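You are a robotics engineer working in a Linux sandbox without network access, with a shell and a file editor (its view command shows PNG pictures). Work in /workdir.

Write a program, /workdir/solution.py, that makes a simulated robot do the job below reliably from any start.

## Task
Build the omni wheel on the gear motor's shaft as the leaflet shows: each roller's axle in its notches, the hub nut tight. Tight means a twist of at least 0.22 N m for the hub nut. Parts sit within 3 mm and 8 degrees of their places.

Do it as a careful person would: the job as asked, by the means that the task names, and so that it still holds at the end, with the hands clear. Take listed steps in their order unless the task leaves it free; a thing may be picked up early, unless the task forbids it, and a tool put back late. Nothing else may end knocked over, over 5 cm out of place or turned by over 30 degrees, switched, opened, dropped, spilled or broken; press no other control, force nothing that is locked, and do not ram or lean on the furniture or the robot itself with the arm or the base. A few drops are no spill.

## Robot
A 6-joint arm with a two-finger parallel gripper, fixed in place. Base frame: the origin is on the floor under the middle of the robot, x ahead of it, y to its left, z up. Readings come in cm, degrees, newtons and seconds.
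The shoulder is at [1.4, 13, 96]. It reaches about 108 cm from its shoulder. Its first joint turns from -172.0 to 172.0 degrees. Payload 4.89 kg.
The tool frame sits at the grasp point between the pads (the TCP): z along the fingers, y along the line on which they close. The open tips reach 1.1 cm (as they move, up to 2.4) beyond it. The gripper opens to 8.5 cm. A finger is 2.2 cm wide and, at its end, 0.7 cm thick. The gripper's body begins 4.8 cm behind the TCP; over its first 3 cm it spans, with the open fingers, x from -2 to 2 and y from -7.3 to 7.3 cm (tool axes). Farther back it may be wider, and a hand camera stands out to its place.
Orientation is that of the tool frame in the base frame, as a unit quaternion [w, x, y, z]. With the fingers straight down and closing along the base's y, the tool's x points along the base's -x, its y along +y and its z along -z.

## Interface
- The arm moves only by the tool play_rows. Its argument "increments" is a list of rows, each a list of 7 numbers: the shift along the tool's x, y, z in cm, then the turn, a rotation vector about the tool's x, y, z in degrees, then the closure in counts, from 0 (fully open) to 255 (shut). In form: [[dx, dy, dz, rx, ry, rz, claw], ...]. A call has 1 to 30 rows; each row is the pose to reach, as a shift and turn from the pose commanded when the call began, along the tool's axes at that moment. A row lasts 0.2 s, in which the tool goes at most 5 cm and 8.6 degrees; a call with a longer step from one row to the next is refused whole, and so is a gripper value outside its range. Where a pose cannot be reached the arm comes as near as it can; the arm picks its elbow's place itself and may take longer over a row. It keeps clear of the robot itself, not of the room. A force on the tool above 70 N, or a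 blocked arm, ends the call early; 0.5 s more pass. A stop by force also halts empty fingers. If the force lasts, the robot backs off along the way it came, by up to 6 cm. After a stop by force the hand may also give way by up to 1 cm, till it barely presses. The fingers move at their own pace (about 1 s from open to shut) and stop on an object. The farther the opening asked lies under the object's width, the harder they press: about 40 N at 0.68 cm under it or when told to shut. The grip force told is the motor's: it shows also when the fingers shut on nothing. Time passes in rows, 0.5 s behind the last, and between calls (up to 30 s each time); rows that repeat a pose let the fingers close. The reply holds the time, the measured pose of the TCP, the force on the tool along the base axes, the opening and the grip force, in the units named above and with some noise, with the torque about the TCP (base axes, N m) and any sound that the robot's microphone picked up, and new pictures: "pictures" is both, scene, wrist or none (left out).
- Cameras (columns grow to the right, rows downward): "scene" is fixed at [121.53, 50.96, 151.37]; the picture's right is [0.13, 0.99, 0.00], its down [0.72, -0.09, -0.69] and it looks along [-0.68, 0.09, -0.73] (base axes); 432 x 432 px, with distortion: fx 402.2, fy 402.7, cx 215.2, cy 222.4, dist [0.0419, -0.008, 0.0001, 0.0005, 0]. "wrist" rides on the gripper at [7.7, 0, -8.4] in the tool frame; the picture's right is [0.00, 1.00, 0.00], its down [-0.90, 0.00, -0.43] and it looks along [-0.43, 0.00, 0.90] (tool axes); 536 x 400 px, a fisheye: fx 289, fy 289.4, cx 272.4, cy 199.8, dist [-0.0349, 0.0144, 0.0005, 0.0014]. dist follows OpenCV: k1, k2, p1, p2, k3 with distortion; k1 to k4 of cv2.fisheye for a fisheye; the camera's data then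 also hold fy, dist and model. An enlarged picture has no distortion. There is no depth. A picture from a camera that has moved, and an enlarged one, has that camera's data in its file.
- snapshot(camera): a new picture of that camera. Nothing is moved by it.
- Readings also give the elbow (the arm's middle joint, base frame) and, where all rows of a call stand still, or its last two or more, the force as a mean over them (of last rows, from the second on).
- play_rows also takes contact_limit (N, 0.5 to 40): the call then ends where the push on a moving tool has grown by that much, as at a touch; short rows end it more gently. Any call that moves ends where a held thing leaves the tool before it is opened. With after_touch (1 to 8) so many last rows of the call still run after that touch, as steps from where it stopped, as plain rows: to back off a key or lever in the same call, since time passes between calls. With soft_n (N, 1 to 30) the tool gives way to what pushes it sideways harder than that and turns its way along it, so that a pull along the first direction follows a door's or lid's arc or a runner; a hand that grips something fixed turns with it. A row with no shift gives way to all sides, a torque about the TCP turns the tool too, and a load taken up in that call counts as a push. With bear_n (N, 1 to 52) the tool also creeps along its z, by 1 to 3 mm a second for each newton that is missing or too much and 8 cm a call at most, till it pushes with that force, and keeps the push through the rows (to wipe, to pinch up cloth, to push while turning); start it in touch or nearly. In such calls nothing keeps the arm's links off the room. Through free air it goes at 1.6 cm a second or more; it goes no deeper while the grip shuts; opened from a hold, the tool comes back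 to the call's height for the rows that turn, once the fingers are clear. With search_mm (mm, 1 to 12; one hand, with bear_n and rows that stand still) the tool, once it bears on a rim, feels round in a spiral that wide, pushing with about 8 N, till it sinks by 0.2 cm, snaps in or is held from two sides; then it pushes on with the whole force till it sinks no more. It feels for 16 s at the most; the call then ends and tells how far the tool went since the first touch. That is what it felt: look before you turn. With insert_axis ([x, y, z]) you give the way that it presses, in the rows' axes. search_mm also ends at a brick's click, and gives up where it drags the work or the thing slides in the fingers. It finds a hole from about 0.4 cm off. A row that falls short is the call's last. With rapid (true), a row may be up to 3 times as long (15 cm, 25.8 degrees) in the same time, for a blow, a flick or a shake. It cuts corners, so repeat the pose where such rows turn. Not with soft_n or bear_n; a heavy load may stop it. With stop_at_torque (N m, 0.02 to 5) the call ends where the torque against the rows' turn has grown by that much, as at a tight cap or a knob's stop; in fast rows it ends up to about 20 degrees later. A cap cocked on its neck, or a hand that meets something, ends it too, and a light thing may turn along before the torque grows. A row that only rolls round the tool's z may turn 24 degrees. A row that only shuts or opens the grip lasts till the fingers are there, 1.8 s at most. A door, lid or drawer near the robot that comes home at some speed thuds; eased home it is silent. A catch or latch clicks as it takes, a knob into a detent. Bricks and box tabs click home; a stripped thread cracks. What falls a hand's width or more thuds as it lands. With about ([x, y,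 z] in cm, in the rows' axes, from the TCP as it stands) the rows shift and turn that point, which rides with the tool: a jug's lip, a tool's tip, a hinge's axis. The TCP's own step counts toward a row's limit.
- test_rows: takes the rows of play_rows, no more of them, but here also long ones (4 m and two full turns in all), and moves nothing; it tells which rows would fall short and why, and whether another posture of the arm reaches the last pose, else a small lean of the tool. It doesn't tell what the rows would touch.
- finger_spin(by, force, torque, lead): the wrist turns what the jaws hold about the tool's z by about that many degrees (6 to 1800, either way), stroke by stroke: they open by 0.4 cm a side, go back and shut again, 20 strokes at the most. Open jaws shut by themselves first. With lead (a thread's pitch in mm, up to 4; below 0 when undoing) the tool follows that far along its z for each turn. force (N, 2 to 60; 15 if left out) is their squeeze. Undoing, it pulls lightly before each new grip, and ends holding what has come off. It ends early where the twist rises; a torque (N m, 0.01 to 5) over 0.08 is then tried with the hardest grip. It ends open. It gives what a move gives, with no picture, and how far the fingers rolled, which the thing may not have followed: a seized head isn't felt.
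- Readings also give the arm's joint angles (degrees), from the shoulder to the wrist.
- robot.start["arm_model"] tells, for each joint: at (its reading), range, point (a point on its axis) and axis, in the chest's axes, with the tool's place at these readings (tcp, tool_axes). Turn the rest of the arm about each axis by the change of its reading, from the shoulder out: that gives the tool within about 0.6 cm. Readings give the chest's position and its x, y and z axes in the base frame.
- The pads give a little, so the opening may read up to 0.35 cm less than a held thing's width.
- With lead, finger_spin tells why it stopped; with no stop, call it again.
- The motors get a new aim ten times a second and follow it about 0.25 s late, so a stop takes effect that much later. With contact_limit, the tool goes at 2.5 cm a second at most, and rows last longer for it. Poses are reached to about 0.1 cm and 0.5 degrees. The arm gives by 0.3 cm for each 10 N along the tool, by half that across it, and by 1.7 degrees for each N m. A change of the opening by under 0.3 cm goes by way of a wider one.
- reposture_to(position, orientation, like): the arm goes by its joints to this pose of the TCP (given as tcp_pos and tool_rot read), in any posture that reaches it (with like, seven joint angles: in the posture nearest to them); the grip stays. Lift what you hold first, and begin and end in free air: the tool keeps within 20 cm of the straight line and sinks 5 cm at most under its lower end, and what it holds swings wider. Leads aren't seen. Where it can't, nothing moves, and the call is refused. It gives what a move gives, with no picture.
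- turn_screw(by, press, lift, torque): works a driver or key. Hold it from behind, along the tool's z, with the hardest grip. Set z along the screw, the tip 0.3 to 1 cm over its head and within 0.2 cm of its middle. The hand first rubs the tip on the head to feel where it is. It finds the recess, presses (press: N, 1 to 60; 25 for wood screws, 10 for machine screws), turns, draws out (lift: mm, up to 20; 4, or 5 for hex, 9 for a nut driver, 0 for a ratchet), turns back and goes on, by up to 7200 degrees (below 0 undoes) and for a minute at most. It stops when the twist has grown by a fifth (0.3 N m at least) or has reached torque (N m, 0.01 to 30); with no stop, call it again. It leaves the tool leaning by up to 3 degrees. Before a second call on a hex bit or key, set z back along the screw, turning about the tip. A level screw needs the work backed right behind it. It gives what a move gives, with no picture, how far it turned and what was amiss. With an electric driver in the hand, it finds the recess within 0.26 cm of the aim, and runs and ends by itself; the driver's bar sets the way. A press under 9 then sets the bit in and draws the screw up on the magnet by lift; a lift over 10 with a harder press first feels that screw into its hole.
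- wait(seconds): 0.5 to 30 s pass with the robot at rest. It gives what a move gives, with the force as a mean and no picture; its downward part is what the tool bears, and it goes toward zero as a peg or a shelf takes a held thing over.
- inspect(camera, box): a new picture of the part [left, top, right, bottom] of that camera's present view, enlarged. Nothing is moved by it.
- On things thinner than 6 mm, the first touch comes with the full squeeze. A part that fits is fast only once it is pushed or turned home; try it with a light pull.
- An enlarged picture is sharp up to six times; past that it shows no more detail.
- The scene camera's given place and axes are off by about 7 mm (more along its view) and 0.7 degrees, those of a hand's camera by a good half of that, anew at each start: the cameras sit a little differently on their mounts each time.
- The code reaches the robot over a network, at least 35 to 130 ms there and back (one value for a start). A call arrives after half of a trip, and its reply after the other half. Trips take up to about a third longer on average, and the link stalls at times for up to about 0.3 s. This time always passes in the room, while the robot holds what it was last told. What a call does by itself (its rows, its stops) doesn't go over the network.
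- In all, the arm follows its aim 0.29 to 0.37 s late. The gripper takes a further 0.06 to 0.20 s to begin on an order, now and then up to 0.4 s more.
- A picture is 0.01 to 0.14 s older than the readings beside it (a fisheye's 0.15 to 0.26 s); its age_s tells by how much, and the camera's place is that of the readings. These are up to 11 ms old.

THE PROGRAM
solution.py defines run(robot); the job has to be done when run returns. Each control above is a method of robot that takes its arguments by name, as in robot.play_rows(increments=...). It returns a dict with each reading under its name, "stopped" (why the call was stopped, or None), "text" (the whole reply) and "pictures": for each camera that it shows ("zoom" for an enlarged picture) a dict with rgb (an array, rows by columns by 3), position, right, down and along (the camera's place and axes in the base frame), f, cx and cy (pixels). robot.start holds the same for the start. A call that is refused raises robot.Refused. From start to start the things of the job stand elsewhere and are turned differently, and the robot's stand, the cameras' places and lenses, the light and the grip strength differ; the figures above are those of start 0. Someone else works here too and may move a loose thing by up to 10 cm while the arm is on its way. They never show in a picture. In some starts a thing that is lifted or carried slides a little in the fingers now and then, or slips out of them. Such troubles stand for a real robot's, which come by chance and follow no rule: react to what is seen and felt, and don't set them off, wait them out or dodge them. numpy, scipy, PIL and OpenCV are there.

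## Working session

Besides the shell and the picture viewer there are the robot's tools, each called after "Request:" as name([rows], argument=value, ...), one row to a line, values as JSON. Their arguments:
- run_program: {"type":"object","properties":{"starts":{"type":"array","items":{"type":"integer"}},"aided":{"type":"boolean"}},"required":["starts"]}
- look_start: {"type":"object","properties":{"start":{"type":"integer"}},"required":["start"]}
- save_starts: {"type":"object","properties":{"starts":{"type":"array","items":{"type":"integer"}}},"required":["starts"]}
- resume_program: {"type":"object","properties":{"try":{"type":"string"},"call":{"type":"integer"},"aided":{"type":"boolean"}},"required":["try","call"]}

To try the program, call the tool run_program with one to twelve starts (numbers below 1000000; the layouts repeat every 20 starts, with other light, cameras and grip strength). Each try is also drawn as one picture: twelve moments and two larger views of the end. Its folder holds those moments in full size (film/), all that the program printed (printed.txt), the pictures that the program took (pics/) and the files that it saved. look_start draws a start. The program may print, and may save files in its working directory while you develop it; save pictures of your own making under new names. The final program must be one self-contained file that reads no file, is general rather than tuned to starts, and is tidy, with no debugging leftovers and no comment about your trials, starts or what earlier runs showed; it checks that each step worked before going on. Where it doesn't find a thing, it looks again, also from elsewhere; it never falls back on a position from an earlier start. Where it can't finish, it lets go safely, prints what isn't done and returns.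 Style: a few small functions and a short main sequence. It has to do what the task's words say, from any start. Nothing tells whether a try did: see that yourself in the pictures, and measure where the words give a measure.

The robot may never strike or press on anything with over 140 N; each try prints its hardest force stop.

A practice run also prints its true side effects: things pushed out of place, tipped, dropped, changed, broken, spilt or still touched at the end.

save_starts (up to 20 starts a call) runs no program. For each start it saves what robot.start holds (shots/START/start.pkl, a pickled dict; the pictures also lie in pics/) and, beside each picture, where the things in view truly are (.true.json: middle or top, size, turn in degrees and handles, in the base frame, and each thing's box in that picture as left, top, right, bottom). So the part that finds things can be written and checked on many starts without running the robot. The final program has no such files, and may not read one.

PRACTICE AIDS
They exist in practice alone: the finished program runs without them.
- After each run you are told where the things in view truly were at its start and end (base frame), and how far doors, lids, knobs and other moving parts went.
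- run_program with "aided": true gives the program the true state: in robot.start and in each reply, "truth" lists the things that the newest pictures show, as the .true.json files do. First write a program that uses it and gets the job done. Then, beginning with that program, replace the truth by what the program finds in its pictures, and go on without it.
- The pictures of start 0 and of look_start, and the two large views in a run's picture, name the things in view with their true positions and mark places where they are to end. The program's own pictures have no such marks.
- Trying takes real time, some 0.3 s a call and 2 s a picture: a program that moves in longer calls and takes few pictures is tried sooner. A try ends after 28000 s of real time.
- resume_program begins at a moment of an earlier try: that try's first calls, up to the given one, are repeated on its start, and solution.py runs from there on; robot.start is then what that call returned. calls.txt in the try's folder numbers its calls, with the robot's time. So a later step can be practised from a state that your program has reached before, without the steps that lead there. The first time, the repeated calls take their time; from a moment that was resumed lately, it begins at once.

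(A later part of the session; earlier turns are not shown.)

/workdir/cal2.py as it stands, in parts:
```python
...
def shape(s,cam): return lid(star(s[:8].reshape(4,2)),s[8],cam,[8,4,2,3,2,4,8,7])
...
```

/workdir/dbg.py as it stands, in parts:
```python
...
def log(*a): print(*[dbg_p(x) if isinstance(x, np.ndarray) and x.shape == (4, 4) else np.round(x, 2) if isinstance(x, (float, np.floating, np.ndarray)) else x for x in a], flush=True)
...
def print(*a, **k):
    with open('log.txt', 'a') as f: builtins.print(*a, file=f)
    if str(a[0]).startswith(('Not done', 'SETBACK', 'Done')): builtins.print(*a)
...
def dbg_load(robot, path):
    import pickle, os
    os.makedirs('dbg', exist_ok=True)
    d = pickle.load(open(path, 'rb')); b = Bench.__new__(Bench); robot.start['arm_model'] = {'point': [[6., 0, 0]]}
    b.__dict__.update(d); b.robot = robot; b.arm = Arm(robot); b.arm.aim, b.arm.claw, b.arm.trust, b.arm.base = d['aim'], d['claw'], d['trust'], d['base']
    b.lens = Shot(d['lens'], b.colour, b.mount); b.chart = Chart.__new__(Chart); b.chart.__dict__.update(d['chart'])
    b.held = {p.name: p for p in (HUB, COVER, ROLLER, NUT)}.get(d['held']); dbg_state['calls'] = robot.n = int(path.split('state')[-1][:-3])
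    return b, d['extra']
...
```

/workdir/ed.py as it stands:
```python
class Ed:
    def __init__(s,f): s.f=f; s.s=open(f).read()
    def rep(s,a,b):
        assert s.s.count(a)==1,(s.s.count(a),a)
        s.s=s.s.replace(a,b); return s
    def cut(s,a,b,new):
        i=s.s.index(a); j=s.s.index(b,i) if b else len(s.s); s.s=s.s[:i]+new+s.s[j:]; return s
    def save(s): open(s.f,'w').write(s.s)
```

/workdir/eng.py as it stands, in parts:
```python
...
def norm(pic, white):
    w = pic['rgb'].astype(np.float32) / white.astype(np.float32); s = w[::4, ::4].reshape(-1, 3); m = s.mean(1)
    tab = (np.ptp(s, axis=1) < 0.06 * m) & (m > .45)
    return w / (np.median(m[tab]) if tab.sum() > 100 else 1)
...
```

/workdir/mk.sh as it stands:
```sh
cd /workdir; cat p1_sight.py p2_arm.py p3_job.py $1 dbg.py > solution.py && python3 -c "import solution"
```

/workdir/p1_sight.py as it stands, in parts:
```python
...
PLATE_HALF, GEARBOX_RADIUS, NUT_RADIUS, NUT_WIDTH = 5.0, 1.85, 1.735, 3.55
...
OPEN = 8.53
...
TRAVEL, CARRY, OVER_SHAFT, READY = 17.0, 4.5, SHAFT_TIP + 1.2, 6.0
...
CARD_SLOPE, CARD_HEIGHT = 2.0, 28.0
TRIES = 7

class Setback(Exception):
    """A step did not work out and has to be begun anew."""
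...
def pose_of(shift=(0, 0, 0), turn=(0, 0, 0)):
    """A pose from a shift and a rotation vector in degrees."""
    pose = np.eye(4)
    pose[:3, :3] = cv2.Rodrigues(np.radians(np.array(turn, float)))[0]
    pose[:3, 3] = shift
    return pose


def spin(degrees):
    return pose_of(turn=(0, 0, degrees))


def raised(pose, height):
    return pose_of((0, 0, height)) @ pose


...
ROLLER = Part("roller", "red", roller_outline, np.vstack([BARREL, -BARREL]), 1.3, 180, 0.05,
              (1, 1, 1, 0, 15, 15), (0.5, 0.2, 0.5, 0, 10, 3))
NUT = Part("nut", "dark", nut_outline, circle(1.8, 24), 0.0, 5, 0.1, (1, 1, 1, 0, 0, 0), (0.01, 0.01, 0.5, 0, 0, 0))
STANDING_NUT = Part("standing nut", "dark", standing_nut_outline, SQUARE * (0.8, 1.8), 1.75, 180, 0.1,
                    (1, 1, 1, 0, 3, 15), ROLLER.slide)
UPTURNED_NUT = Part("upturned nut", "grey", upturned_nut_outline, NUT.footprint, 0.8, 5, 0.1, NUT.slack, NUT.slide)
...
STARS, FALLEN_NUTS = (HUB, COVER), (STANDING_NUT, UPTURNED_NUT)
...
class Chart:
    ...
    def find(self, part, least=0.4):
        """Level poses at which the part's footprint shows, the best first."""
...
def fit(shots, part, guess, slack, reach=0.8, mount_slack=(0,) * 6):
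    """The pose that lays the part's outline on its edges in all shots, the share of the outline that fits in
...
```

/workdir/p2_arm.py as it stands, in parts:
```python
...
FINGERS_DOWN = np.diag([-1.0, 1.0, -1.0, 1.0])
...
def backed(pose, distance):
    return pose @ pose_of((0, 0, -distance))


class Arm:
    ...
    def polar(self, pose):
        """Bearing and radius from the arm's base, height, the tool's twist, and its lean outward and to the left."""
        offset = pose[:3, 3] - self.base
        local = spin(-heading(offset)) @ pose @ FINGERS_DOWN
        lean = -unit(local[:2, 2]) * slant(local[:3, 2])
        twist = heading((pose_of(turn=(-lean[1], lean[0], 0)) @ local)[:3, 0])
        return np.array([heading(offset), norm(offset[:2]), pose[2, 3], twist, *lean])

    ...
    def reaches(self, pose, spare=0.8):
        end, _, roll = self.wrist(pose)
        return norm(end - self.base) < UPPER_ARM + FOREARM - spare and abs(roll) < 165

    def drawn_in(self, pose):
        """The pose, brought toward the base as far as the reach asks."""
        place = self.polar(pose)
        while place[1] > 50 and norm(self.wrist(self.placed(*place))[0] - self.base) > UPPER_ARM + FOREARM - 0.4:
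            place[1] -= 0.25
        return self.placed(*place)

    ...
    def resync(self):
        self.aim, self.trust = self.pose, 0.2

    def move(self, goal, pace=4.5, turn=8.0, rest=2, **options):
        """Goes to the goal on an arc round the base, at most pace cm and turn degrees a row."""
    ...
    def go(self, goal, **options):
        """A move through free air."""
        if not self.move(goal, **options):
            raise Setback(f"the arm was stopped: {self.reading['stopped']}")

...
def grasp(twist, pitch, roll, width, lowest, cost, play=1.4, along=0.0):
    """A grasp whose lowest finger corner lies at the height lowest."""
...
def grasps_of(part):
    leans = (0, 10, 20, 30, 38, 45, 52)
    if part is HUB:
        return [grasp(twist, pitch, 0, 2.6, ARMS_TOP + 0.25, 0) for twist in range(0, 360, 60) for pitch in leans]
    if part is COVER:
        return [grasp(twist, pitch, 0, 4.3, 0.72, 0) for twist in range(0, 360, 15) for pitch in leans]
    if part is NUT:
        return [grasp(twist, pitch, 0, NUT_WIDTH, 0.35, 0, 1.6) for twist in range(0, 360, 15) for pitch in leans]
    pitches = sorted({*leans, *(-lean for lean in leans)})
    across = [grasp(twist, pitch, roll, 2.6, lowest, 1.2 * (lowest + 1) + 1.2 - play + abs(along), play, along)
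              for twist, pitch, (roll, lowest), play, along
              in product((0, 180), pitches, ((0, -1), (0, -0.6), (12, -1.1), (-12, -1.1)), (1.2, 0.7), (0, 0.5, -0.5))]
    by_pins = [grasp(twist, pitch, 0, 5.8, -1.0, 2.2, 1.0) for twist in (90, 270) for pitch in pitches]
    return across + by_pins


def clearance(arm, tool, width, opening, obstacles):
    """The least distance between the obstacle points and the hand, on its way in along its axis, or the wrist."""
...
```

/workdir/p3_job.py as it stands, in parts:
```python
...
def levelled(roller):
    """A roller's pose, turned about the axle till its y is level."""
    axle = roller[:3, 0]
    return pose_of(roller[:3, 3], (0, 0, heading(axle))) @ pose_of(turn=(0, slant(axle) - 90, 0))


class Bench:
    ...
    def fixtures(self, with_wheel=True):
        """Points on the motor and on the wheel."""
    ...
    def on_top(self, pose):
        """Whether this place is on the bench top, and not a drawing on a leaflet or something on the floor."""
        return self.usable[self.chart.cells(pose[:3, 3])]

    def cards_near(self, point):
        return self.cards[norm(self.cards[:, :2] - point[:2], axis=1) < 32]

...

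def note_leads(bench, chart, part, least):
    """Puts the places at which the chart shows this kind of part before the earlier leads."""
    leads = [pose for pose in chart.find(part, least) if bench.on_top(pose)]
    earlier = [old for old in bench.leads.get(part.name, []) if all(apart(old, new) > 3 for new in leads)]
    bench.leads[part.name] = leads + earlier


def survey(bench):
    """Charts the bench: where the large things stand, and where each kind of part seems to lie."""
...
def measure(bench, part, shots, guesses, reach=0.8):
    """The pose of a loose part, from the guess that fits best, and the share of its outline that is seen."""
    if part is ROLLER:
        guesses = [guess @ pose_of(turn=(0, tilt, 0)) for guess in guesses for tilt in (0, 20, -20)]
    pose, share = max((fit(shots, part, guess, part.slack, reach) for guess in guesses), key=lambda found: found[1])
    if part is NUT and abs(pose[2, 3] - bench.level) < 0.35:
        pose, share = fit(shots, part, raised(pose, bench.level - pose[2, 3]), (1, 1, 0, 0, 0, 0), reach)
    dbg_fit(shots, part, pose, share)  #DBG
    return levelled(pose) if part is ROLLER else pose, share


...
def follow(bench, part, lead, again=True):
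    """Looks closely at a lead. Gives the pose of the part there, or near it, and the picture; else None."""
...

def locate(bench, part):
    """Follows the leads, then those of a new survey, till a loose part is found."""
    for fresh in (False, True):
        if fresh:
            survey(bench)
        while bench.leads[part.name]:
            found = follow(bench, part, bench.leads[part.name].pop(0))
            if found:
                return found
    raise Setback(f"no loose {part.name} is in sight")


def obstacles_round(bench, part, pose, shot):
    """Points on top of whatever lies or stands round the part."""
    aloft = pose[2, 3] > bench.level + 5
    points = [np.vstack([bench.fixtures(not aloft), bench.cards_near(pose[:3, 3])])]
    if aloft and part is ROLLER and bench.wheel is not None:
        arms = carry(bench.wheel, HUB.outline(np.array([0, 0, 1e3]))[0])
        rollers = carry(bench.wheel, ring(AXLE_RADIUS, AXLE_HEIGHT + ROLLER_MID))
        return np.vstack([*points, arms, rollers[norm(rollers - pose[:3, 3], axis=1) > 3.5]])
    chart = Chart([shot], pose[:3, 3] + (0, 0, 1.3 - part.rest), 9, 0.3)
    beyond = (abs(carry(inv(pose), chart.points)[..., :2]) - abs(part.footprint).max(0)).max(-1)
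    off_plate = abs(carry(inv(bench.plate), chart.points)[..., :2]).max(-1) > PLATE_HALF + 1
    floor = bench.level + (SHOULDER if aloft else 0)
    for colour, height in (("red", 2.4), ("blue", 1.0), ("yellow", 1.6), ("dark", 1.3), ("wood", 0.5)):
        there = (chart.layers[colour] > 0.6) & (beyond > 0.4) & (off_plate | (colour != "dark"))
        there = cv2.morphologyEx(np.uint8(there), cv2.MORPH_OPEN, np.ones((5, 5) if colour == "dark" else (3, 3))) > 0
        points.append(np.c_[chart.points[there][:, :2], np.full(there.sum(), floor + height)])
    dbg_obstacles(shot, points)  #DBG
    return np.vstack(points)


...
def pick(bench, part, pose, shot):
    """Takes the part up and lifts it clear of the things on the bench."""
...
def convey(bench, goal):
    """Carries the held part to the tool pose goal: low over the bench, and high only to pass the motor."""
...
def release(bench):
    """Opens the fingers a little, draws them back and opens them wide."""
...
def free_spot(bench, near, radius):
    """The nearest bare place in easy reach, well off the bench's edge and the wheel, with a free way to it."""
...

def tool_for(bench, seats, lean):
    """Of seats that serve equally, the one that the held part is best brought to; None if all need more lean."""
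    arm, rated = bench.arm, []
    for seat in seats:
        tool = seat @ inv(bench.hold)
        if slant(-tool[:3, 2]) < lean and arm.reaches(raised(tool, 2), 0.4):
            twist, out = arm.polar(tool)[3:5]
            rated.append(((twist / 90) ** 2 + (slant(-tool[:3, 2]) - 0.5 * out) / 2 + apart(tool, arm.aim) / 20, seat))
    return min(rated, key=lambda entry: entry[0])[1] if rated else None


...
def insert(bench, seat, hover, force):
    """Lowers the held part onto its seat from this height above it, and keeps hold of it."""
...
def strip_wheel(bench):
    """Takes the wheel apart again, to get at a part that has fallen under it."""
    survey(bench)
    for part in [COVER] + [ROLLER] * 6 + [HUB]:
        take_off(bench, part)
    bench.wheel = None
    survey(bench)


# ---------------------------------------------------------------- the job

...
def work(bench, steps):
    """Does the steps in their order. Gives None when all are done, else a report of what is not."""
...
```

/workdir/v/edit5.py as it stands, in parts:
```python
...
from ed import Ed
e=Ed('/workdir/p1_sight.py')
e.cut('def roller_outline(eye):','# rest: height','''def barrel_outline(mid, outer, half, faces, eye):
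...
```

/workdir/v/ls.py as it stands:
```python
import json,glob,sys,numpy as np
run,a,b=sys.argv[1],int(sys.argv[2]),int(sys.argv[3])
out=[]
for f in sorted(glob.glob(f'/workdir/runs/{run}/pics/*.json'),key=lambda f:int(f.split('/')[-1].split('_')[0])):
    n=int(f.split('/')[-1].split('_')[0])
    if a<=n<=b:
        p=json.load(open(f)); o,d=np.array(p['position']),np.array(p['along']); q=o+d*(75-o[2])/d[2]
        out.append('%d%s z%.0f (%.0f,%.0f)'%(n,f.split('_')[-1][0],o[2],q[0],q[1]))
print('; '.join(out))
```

View /workdir/v/m1.png

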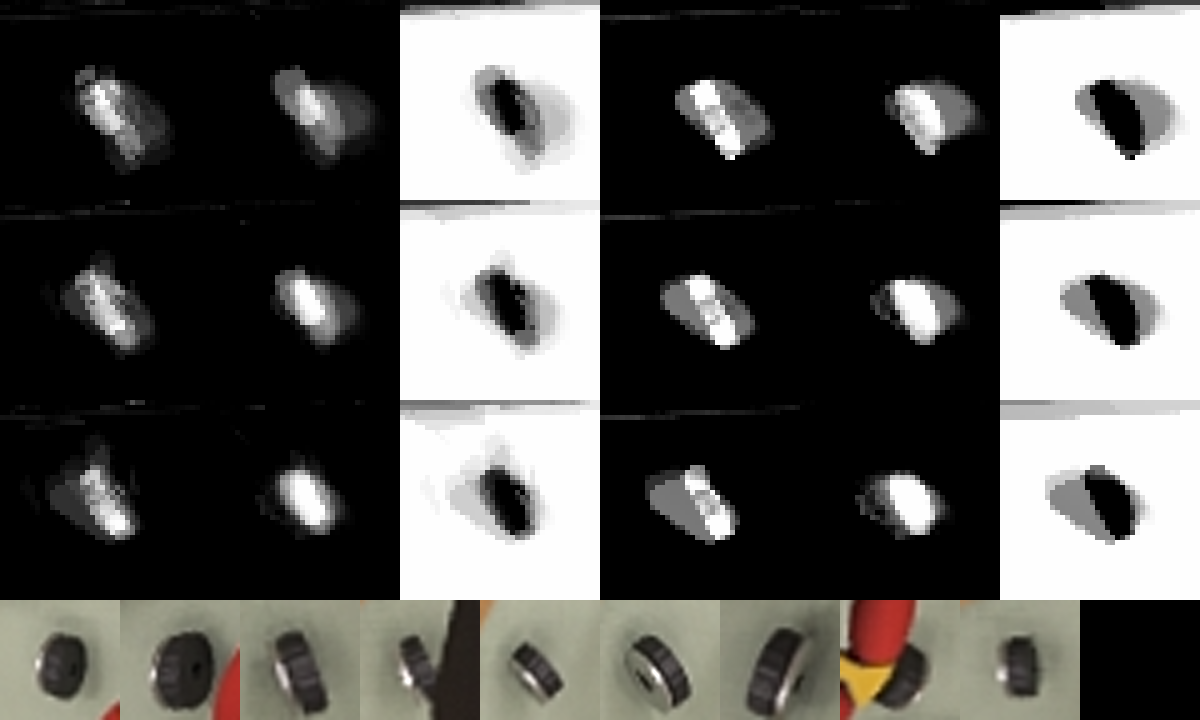

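```bash
cd /workdir && cat > v/edit6.py <<'E'
import sys; sys.path.insert(0,'/workdir')
from ed import Ed
e=Ed('/workdir/p2_arm.py')
e.rep('''    pitches = sorted(''','''    if part is STANDING_NUT:
        return [grasp(twist, sign * pitch, 0, NUT_WIDTH, -0.9, 0, 1.6)
                for twist, sign, pitch in product((0, 180), (1, -1), leans)]
    if part is UPTURNED_NUT:
        return [grasp(twist, pitch, 0, NUT_WIDTH, -0.45, -6 * (pitch < 0), 1.6)
                for twist, pitch in product(range(0, 360, 15), (-TIPPING_LEAN, *leans))]
    pitches = sorted(''').save()
e=Ed('/workdir/p1_sight.py')
e.rep('''TRIES = 7''','''# The hand's lean, in degrees, for tipping a fallen nut over, and how far from the motor such a nut is sought.
TIPPING_LEAN, KIT_RADIUS = 42, 45
TRIES = 7''').save()
e=Ed('/workdir/p3_job.py')
e.rep('''        note_leads(bench, chart, part, least)
''','''        note_leads(bench, chart, part, least)
    for part in FALLEN_NUTS:
        leads = [lead for lead in chart.find(part, 0.25) if bench.on_top(lead)]
        bench.leads[part.name] = [lead for lead in leads if norm(lead[:3, 3] - bench.middle) < KIT_RADIUS]
''')
e.rep('''    pose, share = max((fit(shots, part, guess, part.slack, reach)''','''    if part is STANDING_NUT:
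        guesses = [guess @ spin(yaw) for guess in guesses for yaw in (0, 20, -20, 180, 160, -160)]
    pose, share = max((fit(shots, part, guess, part.slack, reach)''')
e.rep('''    return levelled(pose) if part is ROLLER else pose, share''','''    return levelled(pose) if part in (ROLLER, STANDING_NUT) else pose, share''')
e.cut('def locate(bench, part):','def obstacles_round','''def seek(bench, part):
    """Follows the leads till one shows a loose part; else gives None."""
    found = None
    while bench.leads[part.name] and not found:
        found = follow(bench, part, bench.leads[part.name].pop(0))
    return found


def locate(bench, part):
    """Seeks a loose part, if need be after a new survey."""
    found = seek(bench, part)
    if not found:
        survey(bench)
        found = seek(bench, part) or part is NUT and right_nut(bench)
    if not found:
        raise Setback(f"no loose {part.name} is in sight")
    return found


''')
e.rep('''def tool_for(bench, seats, lean):''','''def tip_over(bench):
    """Sets the held nut down with the hand leaning so that the nut's top turns upward, and lets it sink from there."""
    arm, chart = bench.arm, bench.chart
    spot = np.append(free_spot(bench, arm.aim[:2, 3], 5), bench.level)
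    top = bench.hold[0, 0] if bench.held is STANDING_NUT else -bench.hold[0, 2]
    lean = -np.copysign(TIPPING_LEAN, top)
    clutter = chart.points[(chart.layers["bench"] < 0.5) & bench.usable][::8] + (0, 0, 2)
    obstacles = np.vstack([bench.fixtures(), bench.cards_near(spot), clutter[norm(clutter - spot, axis=1) < 25]])

    def tool(yaw, lean, height):
        return (pose_of(spot + (0, 0, height), (0, 0, yaw)) @ pose_of(turn=(0, -lean, 0)) @ FINGERS_DOWN
                @ pose_of(-bench.hold[:3, 3]))

    def cost(yaw):
        beyond = not all(arm.reaches(backed(tool(yaw, angle, 1), 5)) for angle in (0, lean))
        cramped = max(0, 2 - clearance(arm, tool(yaw, lean, 1), NUT_WIDTH, OPEN, obstacles))
        return 100 * beyond + cramped + abs(arm.polar(tool(yaw, 0, 1))[3]) / 180

    yaw = min(range(0, 360, 10), key=cost)
    log("tip", spot, yaw, lean, top, cost(yaw), arm.polar(tool(yaw, lean, 1)))  #DBG
    convey(bench, tool(yaw, 0, CARRY + NUT_RADIUS))
    arm.go(tool(yaw, lean, 3.5), pace=1.5)
    arm.move(tool(yaw, lean, 0.8), pace=0.3, contact_limit=3)
    for part in (NUT, *FALLEN_NUTS):
        bench.leads[part.name].insert(0, pose_of(spot))
    release(bench)


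def right_nut(bench):
    """Tips a nut that has fallen on its rim or its top till it lies right side up. Gives what seek then finds."""
    for part in FALLEN_NUTS * 3:
        fallen = seek(bench, part)
        if fallen:
            pick(bench, part, *fallen)
            tip_over(bench)
            found = seek(bench, NUT)
            if found:
                return found
    return None


def tool_for(bench, seats, lean):''')
e.rep('''    bench.wheel = None
    survey(bench)
''','''    bench.wheel = None
    survey(bench)
    if not bench.leads[NUT.name]:
        right_nut(bench)
''')
e.save()
E
python3 v/edit6.py && cat > x9.py <<'E'

def run(robot):
    bench, _ = dbg_load(robot, open('/workdir/v/which').read().strip()); arm = bench.arm
    bench.nut_on = False; bench.held = None; bench.taken = []; bench.dice = np.random.default_rng(0)
    arm.resync(); arm.claw = 0; bench.leads['nut'] = []
    report = work(bench, {mount_nut: 'nut'})
    bench.arm.move(bench.arm.drawn_in(raised(bench.arm.aim, 10)))
    print(report or "Done: the wheel is built and its nut is tight.")
E
echo /workdir/runs/018_start46/state648.pk > v/which; sh mk.sh x9.py
```

```text
(no output)
```

Request:
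resume_program(try="018_start46", call=861, aided=true)

```text
start 46: the program ran to its end; ended at 2233 s after 460 calls; force stops 0; side effects: none; picture: runs/035_start46/film.png
truly, at the start (base frame, cm): notched hub middle [69.1, 28.5, 75.5], turned 86.0 degrees; hub cover middle [97.2, 0.6, 74.9], turned -177.0 degrees; roller middle [52.0, 23.9, 75.3], turned -49.0 degrees; roller middle [76.6, 10.3, 75.9], turned -60.0 degrees; roller middle [52.1, 19.9, 75.3], turned -29.0 degrees; roller middle [61.1, 9.7, 76.2], turned -81.0 degrees; roller middle [79.4, 2.7, 75.5], turned 134.0 degrees; roller middle [88.9, -13.2, 75.3], turned -57.0 degrees; hub nut middle [91.5, 15.4, 74.8], turned 102.0 degrees; thumb nut middle [46.2, 27.1, 74.8], turned -135.0 degrees; camera mast middle [31.2, 42.8, 79.9], turned -45.0 degrees; thumb nut middle [50.4, 31.3, 74.8], turned -135.0 degrees; stereo camera middle [38.7, 33.8, 75.3], turned -45.0 degrees; stop cap middle [44.1, 37.7, 75.2], turned -45.0 degrees; thumb nut middle [54.7, 35.6, 74.8], turned -135.0 degrees; laser scanner middle [61.7, 41.2, 75.9], turned -45.0 degrees
truly, at the end (base frame, cm): notched hub middle [81.2, 13.3, 83.1], turned 12.0 degrees; hub cover middle [81.2, 13.3, 83.8], turned 72.0 degrees; roller middle [75.4, 12.0, 82.4], turned 12.0 degrees; roller middle [83.0, 19.0, 82.4], turned -107.0 degrees; roller middle [85.1, 8.7, 82.4], turned -48.0 degrees; roller middle [77.2, 17.7, 82.4], turned -48.0 degrees; roller middle [87.0, 14.5, 82.4], turned 12.0 degrees; roller middle [79.3, 7.6, 82.4], turned -108.0 degrees; hub nut middle [84.9, 11.9, 84.1], turned -122.0 degrees; roller board middle [69.5, 5.0, 74.5], turned -45.0 degrees; leaflet middle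 [100.9, 37.2, 87.3], turned -43.0 degrees
SETBACK mount_nut the nut does not go into its place 753
SETBACK mount_nut the nut does not go into its place 806
SETBACK mount_nut the nut is not on the shaft 928
SETBACK mount_nut no loose nut is in sight 972
SETBACK mount_nut no loose nut is in sight 1015
SETBACK mount_nut no loose nut is in sight 1058
SETBACK mount_nut no loose nut is in sight 1101
Not done: nut. The trouble: no loose nut is in sight.
```

```bash
cd /workdir; cut -c1-190 runs/035_start46/log.txt | head -150; ls runs/035_start46/dbg | head -70 | tr '\n' ' '
```

```text
STEP mount_nut 648
saved 648 None
survey {'plate': 1, 'hub': 0, 'cover': 0, 'roller': 1, 'nut': 0, 'standing nut': 1, 'upturned nut': 5}
locate upturned nut [41.51 32.35 72.72 | 0.0 0.0 0.0] 0.24
locate upturned nut [90.72 19.38 74.97 | 0.0 0.0 0.0] 0.99
grasp 0.55 [0.00 0.00 1.87 | -120.0 0.0 0.0] 5.15 0.67
close [90.78 19.34 74.71 | 0.0 0.0 0.0] 0.79
   t=1430 [90.89, 19.25, 76.59] ['contact_limit'] stopped:  F [0.1, 0.4, 0.3] miss [-0.02 0.15 -0.01 | 0.3 0.0 -0.4]
gripped 3.61 [-0.02 0.15 -0.03 | 0.3 0.0 -0.4]
tip [78.15 30.03 73.93] 0 42.0 -0.0 0.13 [ 22.96  76.99  76.35 -22.96  38.67 -16.38]
   t=1446 [76.93, 30.04, 77.2] ['contact_limit'] stopped: row 8: the force on the tool changed by as F [0.4, 0.0, 0.3] miss [-0.72 0.01 -0.76 | 0.0 0.1 -0.1]
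locate upturned nut [77.83 30.14 74.90 | 0.0 0.0 0.0] 0.99
grasp -3.06 [0.00 1.02 2.01 | 90.0 42.0 -0.0] 5.15 1.52
close [77.89 30.16 74.73 | 0.0 0.0 0.0] 0.99
   t=1474 [77.89, 31.14, 76.77] ['contact_limit'] stopped:  F [0.1, 0.1, 0.1] miss [0.05 0.00 0.01 | 0.1 0.1 -0.2]
gripped 3.59 [0.06 0.00 -0.00 | 0.1 0.1 -0.2]
tip [75.4  32.78 73.93] 30 42.0 -0.67 0.03 [25.16 74.81 76.11  4.84 41.85  3.54]
   t=1487 [73.76, 31.83, 77.03] ['contact_limit'] stopped: row 9: the force on the tool changed by as F [-1.2, -0.2, 0.2] miss [-0.78 -0.00 -0.80 | -0.1 0.1 0.2]
locate nut [74.87 32.99 75.01 | 0.0 0.0 0.0] 0.58
      truth err [-0.43 -0.21  0.11] yaw 1.0 tilt 94
grasp 0.0 [0.00 0.00 2.67 | 30.0 0.0 0.0] 5.15 5.82
close [74.88 33.00 75.15 | 0.0 0.0 0.0] 0.48
      truth err [-0.42 -0.2   0.25] yaw 1.0 tilt 94
   t=1508 [74.88, 32.98, 77.88] ['contact_limit'] stopped:  F [-1.0, -0.6, 0.1] miss [0.01 -0.02 -0.05 | -0.2 0.0 0.1]
gripped 3.49 [0.02 -0.02 -0.06 | -0.2 0.0 0.1]
saved 733 nut
hold [0.00 -0.00 0.18 | -0.0 0.0 0.0] 0.44
      truth err [-0.51 -0.16  0.38] yaw 1.4 tilt 94
   t=1520 [81.2, 13.26, 90.02] ['contact_limit'] stopped: row 3: the force on the tool changed by as F [0.4, 0.1, 1.0] miss [-0.06 -0.04 -2.53 | -0.2 -0.0 0.0]
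down [0.07 -0.00 2.14 | 0.2 -0.0 0.0]
   t=1538 [80.88, 13.08, 89.94] ['bear_n', 'search_mm', 'insert_axis'] stopped:  F [1.5, -1.6, 4.5] miss [0.36 -0.09 0.08 | -0.7 -0.2 0.1]
pressed [-0.18 -0.26 2.06 | 0.9 -0.3 -0.0]
hold [0.00 -0.00 -0.05 | 0.0 0.0 -0.0] 0.46
      truth err [-0.41 -0.1   0.32] yaw 1.6 tilt 93
   t=1542 [81.0, 13.23, 89.96] ['contact_limit'] stopped: row 3: the force on the tool changed by as F [-2.7, -0.7, 1.7] miss [0.14 -0.02 -2.42 | 0.6 0.4 -0.2]
down [-0.13 -0.09 2.02 | -0.6 0.5 -0.1]
   t=1559 [80.94, 13.44, 89.93] ['bear_n', 'search_mm', 'insert_axis'] stopped:  F [-0.2, -1.4, 4.9] miss [0.00 0.22 0.03 | -1.0 -0.4 -0.1]
pressed [-0.23 0.11 1.99 | 0.4 0.2 0.2]
hold [0.00 -0.00 0.07 | 0.0 0.0 0.0] 0.43
      truth err [-0.44 -0.17  0.38] yaw 1.7 tilt 94
   t=1563 [80.99, 13.3, 89.95] ['contact_limit'] stopped: row 3: the force on the tool changed by as F [-0.1, 0.2, -0.1] miss [0.13 0.05 -2.48 | 0.0 0.1 0.3]
down [-0.14 -0.03 2.08 | -0.0 -0.0 -0.4]
   t=1580 [81.12, 13.2, 89.97] ['bear_n', 'search_mm', 'insert_axis'] stopped:  F [-2.9, 1.6, 6.4] miss [-0.10 -0.13 -0.02 | 1.0 -0.1 -0.1]
pressed [0.02 -0.09 2.10 | -1.1 -0.1 -0.2]
hold [0.00 -0.00 -0.08 | 0.0 0.0 -0.0] 0.38
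      truth err [-0.41 -0.12  0.37] yaw -1.9 tilt 97
   t=1584 [81.13, 13.24, 89.96] ['contact_limit'] stopped: row 2: the force on the tool changed by as F [0.1, -0.3, 0.2] miss [0.01 -0.05 -2.42 | 0.0 -0.0 -0.2]
down [0.01 -0.03 2.02 | -0.0 0.1 0.2]
   t=1602 [81.2, 13.46, 89.97] ['bear_n', 'search_mm', 'insert_axis'] stopped:  F [-3.8, 0.6, 6.2] miss [-0.13 0.19 -0.01 | -0.3 0.2 0.1]
pressed [0.02 0.19 2.03 | 0.3 0.2 0.0]
SETBACK mount_nut the nut does not go into its place 753
Setback: the nut does not go into its place.
hold [0.00 0.00 0.00 | -0.0 0.0 0.0] 0.43
      truth err [-0.35 -0.16  0.38] yaw -1.5 tilt 99
   t=1611 [79.93, 27.05, 77.96] ['contact_limit'] stopped: row 3: the force on the tool changed by as F [0.2, 0.9, -0.4] miss [-0.06 -0.01 -1.92 | 0.1 0.0 0.1]
aside [79.90 27.03 73.93 | -4.4 0.0 0.0] [0.06 0.02 1.42 | -0.1 -0.0 -0.1]
locate nut [79.84 27.01 74.98 | 0.0 0.0 0.0] 0.6
      truth err [-0.46 -0.19  0.08] yaw 1.0 tilt 94
grasp 0.28 [0.00 0.00 2.67 | 60.0 0.0 0.0] 5.15 1.73
close [79.93 27.05 74.80 | 0.0 0.0 0.0] 0.34
      truth err [-0.37 -0.15 -0.1 ] yaw 1.0 tilt 94
   t=1640 [79.91, 27.06, 77.5] ['contact_limit'] stopped:  F [-0.4, 0.2, -0.7] miss [0.00 0.03 -0.03 | -0.1 -0.1 0.1]
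gripped 3.73 [0.01 0.04 -0.05 | -0.1 -0.1 0.1]
saved 786 nut
hold [-0.00 0.00 0.17 | -0.0 0.0 0.0] 0.27
      truth err [-0.3  -0.07  0.02] yaw 2.3 tilt 94
   t=1652 [81.13, 13.22, 89.63] ['contact_limit'] stopped: row 3: the force on the tool changed by as F [-0.3, 0.7, 0.6] miss [0.02 -0.05 -2.16 | -0.1 -0.2 -0.3]
down [0.02 -0.04 1.76 | 0.1 0.1 0.3]
   t=1670 [80.84, 13.16, 89.54] ['bear_n', 'search_mm', 'insert_axis'] stopped:  F [0.0, -1.5, 6.1] miss [0.30 0.02 0.09 | 1.3 -0.3 0.5]
pressed [-0.11 -0.28 1.67 | -1.1 -0.4 0.3]
hold [-0.01 0.01 0.01 | -0.0 0.0 0.0] 0.23
      truth err [-0.27 -0.02  0.01] yaw -1.9 tilt 94
   t=1674 [81.14, 13.36, 89.53] ['contact_limit'] stopped: row 3: the force on the tool changed by as F [0.3, -0.4, 1.2] miss [-0.02 0.08 -2.06 | 0.1 0.1 -0.2]
down [-0.07 0.06 1.66 | -0.1 0.2 0.0]
   t=1689 [82.12, 13.14, 88.24] ['bear_n', 'search_mm', 'insert_axis'] stopped: row 5: it sank and bears again, or is held F [2.1, 0.9, 0.9] miss [-0.89 -0.47 1.29 | -0.2 -1.5 -0.3]
pressed [0.81 0.66 0.37 | 0.1 -0.4 1.5]
hold [0.00 0.00 -0.31 | 0.0 0.0 0.0] 0.1
      truth err [-1.02 -0.26 -0.36] yaw 0.3 tilt 90
   t=1694 [81.25, 13.33, 89.31] ['contact_limit'] stopped: row 4: the force on the tool changed by as F [0.6, 0.4, 0.4] miss [-0.12 0.02 -1.84 | -0.1 -0.4 0.0]
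down [0.05 0.13 1.44 | 0.1 -0.2 0.3]
   t=1710 [81.96, 13.67, 88.24] ['bear_n', 'search_mm', 'insert_axis'] stopped: row 5: it sank and bears again, or is held F [0.5, 0.7, 0.5] miss [-0.77 0.14 1.08 | 1.2 -0.1 0.2]
pressed [0.32 0.87 0.37 | -1.0 -0.4 0.3]
hold [-0.00 0.00 -0.39 | 0.0 0.0 0.0] 0.07
      truth err [-1.08 -0.23 -0.41] yaw 0.1 tilt 90
   t=1715 [81.19, 13.32, 89.35] ['contact_limit'] stopped: row 4: the force on the tool changed by as F [0.8, -0.1, -0.3] miss [-0.06 0.03 -1.88 | -0.1 0.1 0.2]
down [0.01 0.06 1.48 | 0.1 -0.1 -0.2]
   t=1729 [82.15, 13.14, 88.22] ['bear_n', 'search_mm', 'insert_axis'] stopped: row 5: it sank and bears again, or is held F [-0.6, 1.7, 2.1] miss [-0.88 -0.42 1.13 | 1.4 -1.2 -0.4]
pressed [0.83 0.66 0.35 | -1.3 -0.3 1.1]
SETBACK mount_nut the nut does not go into its place 806
Setback: the nut does not go into its place.
hold [0.00 -0.00 -0.39 | 0.0 0.0 0.0] 0.04
      truth err [-1.11 -0.12 -0.41] yaw 0.4 tilt 90
   t=1739 [89.18, 2.05, 77.54] ['contact_limit'] stopped: row 4: the force on the tool changed by as F [1.1, 0.3, -0.2] miss [-0.04 0.02 -1.57 | 0.1 -0.2 -0.2]
aside [89.15 2.03 73.93 | -54.5 0.0 0.0] [0.00 0.06 1.07 | -0.1 0.0 0.3]
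locate nut [91.35 2.66 73.93 | 0.0 0.0 0.0] 0.19
      truth err [ 0.55  0.66 -0.97] yaw -2.0 tilt 94
survey {'plate': 1, 'hub': 0, 'cover': 0, 'roller': 1, 'nut': 0, 'standing nut': 2, 'upturned nut': 5}
locate standing nut [90.63 1.84 76.16 | 95.9 -4.6 -0.0] 0.89
grasp 0.43 [0.00 0.00 1.42 | 0.0 0.0 0.0] 5.15 2.3
close [90.80 1.78 75.69 | -85.2 3.1 -0.0] 0.76
grasp 0.33 [0.00 0.00 1.42 | 0.0 0.0 0.0] 5.15 1.61
close [90.81 1.76 75.67 | 95.9 -0.5 -0.0] 0.77
grasp 0.32 [0.00 0.00 1.42 | 180.0 0.0 0.0] 5.15 1.23
close [90.83 1.71 75.56 | 95.0 -0.1 0.0] 0.81
   t=1830 [90.86, 1.7, 77.0] ['contact_limit'] stopped:  F [0.1, 0.0, 0.8] miss [-0.01 0.03 -0.02 | 0.0 -0.1 -0.1]
gripped 3.49 [-0.01 0.03 -0.03 | 0.0 -0.1 -0.1]
tip [ 89.15 -11.22  73.93] 270 -42.0 1.0 1.11 [ -8.35  84.03  76.   -81.65  -6.1   41.55]
   t=1842 [89.21, -12.21, 76.54] ['contact_limit'] stopped: row 10: the force on the tool changed by a F [-0.7, 0.1, 0.1] miss [0.49 0.06 -0.55 | 0.0 -0.3 -0.1]
locate upturned nut [89.06 -10.58 74.91 | 0.0 0.0 0.0] 1.0
grasp -2.9 [-0.26 -0.98 2.01 | -105.0 42.0 -0.0] 5.15 2.72
close [89.15 -10.58 74.70 | 0.0 0.0 0.0] 0.89
   t=1870 [88.88, -11.51, 76.65] ['contact_limit'] stopped:  F [-0.3, -0.4, -0.2] miss [-0.00 -0.02 0.08 | -0.0 0.0 0.3]
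gripped 3.53 [-0.00 -0.01 0.07 | -0.0 0.0 0.3]
tip [ 89.15 -11.72  73.93] 350 42.0 -0.67 2.19 [-7.98 82.12 76.1  -2.02 41.97 -1.48]
   t=1884 [87.38, -11.42, 77.06] ['contact_limit'] stopped: row 8: the force on the tool changed by as F [0.4, 0.5, 0.5] miss [-0.81 -0.01 -0.83 | 0.1 0.1 0.0]
locate nut [88.61 -12.08 74.90 | 0.0 0.0 0.0] 0.58
      truth err [-0.49  0.02  0.  ] yaw -1.0 tilt 94
grasp 0.12 [0.00 0.00 2.67 | 30.0 0.0 0.0] 5.15 2.95
close [88.61 -12.09 74.89 | 0.0 0.0 0.0] 0.3
      truth err [-0.49  0.01 -0.01] yaw -1.0 tilt 94
   t=1906 [88.63, -12.12, 77.5] ['contact_limit'] stopped:  F [-0.3, 0.5, 1.0] miss [0.00 -0.04 0.07 | 0.1 0.1 -0.1]
gripped 3.62 [-0.00 -0.03 0.05 | 0.1 0.1 -0.1]
saved 919 nut
hold [-0.00 0.01 0.14 | 0.0 0.0 0.0] 0.21
      truth err [-0.44  0.06  0.12] yaw 0.3 tilt 93
   t=1919 [81.21, 13.26, 89.63] ['contact_limit'] stopped: row 3: the force on the tool changed by as F [1.0, 0.2, -0.2] miss [-0.05 -0.01 -2.08 | -0.1 0.1 0.4]
down [0.06 -0.00 1.68 | 0.2 -0.1 -0.4]
   t=1933 [82.3, 13.34, 88.06] ['bear_n', 'search_mm', 'insert_axis'] stopped: row 5: it sank and bears again, or is held F [-0.3, -0.2, 1.5] miss [-1.10 0.08 1.57 | -0.2 -2.6 -0.7]
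pressed [1.05 0.70 0.11 | 0.3 -2.0 1.5]
SETBACK mount_nut the nut is not on the shaft 928
Setback: the nut is not on the shaft.
survey {'plate': 1, 'hub': 0, 'cover': 0, 'roller': 1, 'nut': 0, 'standing nut': 1, 'upturned nut': 4}
locate upturned nut [41.54 32.40 72.53 | 0.0 0.0 0.0] 0.26
SETBACK mount_nut no loose nut is in sight 972
Setback: no loose nut is in sight.
survey {'plate': 1, 'hub': 0, 'cover': 0, 'roller': 1, 'nut': 0, 'standing nut': 1, 'upturned nut': 4}
locate upturned nut [41.47 32.36 72.83 | 0.0 0.0 0.0] 0.24
SETBACK mount_nut no loose nut is in sight 1015
Setback: no loose nut is in sight.
survey {'plate': 1, 'hub': 0, 'cover': 0, 'roller': 1, 'nut': 0, 'standing nut': 1, 'upturned nut': 4}
locate upturned nut [41.73 32.47 71.79 | 0.0 0.0 0.0] 0.31
SETBACK mount_nut no loose nut is in sight 1058
Setback: no loose nut is in sight.
survey {'plate': 1, 'hub': 0, 'cover': 0, 'roller': 1, 'nut': 0, 'standing nut': 1, 'upturned nut': 4}
locate upturned nut [41.56 32.42 72.41 | 0.0 0.0 0.0] 0.28
SETBACK mount_nut no loose nut is in sight 1101
Setback: no loose nut is in sight.
Not done: nut. The trouble: no loose nut is in sight.
001_chart.jpg 002_locate.jpg 003_locate.jpg 004_obst.jpg 005_close.jpg 006_locate.jpg 007_obst.jpg 008_close.jpg 009_locate.jpg 010_obst.jpg 011_close.jpg 012_hold.jpg 013_hold.jpg 014_hold.jpg 015_hold.jpg 016_hold.jpg 017_onmotor.jpg 018_locate.jpg 019_obst.jpg 020_close.jpg 021_hold.jpg 022_hold.jpg 023_hold.jpg 024_hold.jpg 025_hold.jpg 026_onmotor.jpg 027_locate.jpg 028_chart.jpg 029_locate.jpg 030_obst.jpg 031_close.jpg 032_close.jpg 033_close.jpg 034_locate.jpg 035_obst.jpg 036_close.jpg 037_locate.jpg 038_obst.jpg 039_close.jpg 040_hold.jpg 041_onmotor.jpg 042_chart.jpg 043_locate.jpg 044_onmotor.jpg 045_chart.jpg 046_locate.jpg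 047_onmotor.jpg 048_chart.jpg 049_locate.jpg 050_onmotor.jpg 051_chart.jpg 052_locate.jpg 
```

```bash
cd /workdir && D=runs/035_start46/dbg; python3 - <<'E'
import cv2,numpy as np
D='/workdir/runs/035_start46/dbg/'
def L(n):
    i=cv2.imread(D+n); return i
a=[L('011_close.jpg'),L('031_close.jpg'),L('032_close.jpg'),L('033_close.jpg')]
out=[]
for i in a:
    h,w=i.shape[:2]; l=i[:,:w//2]; r=i[:,w//2:]
    out.append(np.hstack([cv2.resize(l[200:360,188:348],(400,400),interpolation=cv2.INTER_CUBIC),cv2.resize(r[80:480,68:468],(400,400))]))
cv2.imwrite('/workdir/v/m1.png',np.vstack([np.hstack(out[:2]),np.hstack(out[2:])]))
E
python3 v/ls.py 035_start46 900 1400 | cut -c1-2500
```

```text
927w z120 (62,35); 929w z116 (103,47); 931w z116 (114,-11); 933w z120 (70,-14); 935z z101 (64,42); 937z z101 (85,9); 939z z100 (44,35); 941z z100 (81,14); 943z z100 (83,18); 945z z100 (95,17); 948z z91 (91,19); 971z z99 (82,31); 973z z99 (82,31); 975z z99 (82,31); 978z z93 (78,30); 997z z99 (79,34); 1000z z92 (75,33); 1012z z99 (85,14); 1018z z98 (84,14); 1023z z98 (84,14); 1028z z98 (84,14); 1036z z90 (79,27); 1048z z102 (85,10); 1050z z102 (84,18); 1052z z99 (83,28); 1055z z92 (80,27); 1067z z99 (85,14); 1072z z98 (84,14); 1077z z98 (86,14); 1083z z99 (86,14); 1091z z89 (88,2); 1102z z102 (85,10); 1104z z102 (84,18); 1106z z99 (93,2); 1108w z120 (62,35); 1110w z116 (103,47); 1112w z117 (114,-11); 1114w z120 (71,-14); 1116w z120 (60,-34); 1118w z117 (95,-47); 1120w z122 (100,-20); 1122w z122 (93,32); 1125w z117 (73,75); 1127w z120 (45,51); 1129w z119 (69,11); 1132z z100 (95,2); 1135z z91 (90,2); 1140z z92 (91,2); 1144z z92 (91,2); 1163z z99 (93,-12); 1165z z99 (93,-12); 1168z z93 (89,-10); 1187z z99 (93,-12); 1191z z92 (89,-12); 1203z z99 (85,13); 1220z z102 (85,10); 1222z z102 (84,18);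 1224w z120 (62,35); 1226w z116 (103,47); 1228w z116 (113,-11); 1230w z120 (70,-14); 1232w z120 (60,-34); 1234w z117 (95,-47); 1236w z122 (99,-20); 1238w z122 (93,32); 1241w z117 (74,75); 1243w z120 (45,50); 1245w z119 (69,11); 1248z z100 (63,43); 1250z z100 (44,35); 1252z z100 (85,19); 1254z z100 (81,14); 1256z z100 (85,9); 1264z z102 (85,10); 1266z z102 (84,18); 1268w z120 (62,35); 1270w z117 (103,47); 1272w z117 (113,-11); 1274w z120 (70,-14); 1276w z121 (60,-34); 1278w z117 (95,-47); 1280w z122 (100,-21); 1282w z122 (93,32); 1285w z117 (73,75); 1287w z120 (45,50); 1289w z119 (69,11); 1291z z100 (63,43); 1293z z100 (43,35); 1295z z100 (86,19); 1297z z100 (81,14); 1299z z100 (85,9); 1307z z102 (85,10); 1309z z102 (84,18); 1311w z120 (62,35); 1313w z116 (103,48); 1315w z116 (113,-12); 1317w z120 (70,-14); 1320w z120 (60,-34); 1322w z117 (95,-47); 1324w z122 (100,-21); 1326w z122 (93,32); 1329w z117 (73,75); 1331w z120 (46,51); 1333w z119 (69,11); 1335z z100 (63,43); 1337z z100 (44,35); 1339z z100 (86,19); 1341z z100 (81,14); 1343z z100 (85,9); 1351z z102 (85,10); 1353z z102 (84,18); 1355w z120 (62,35); 1357w z116 (103,47); 1359w z116 (114,-11); 1361w z120 (70,-14); 1363w z120 (60,-34); 1365w z117 (95,-47); 1367w z122 (100,-20); 1369w z122 (93,32); 1372w z117 (74,75); 1374w z120 (45,50); 1376w z119 (69,11); 1378z z100 (63,43); 1380z z100 (44,35); 1382z z100 (86,19); 1384z z
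```

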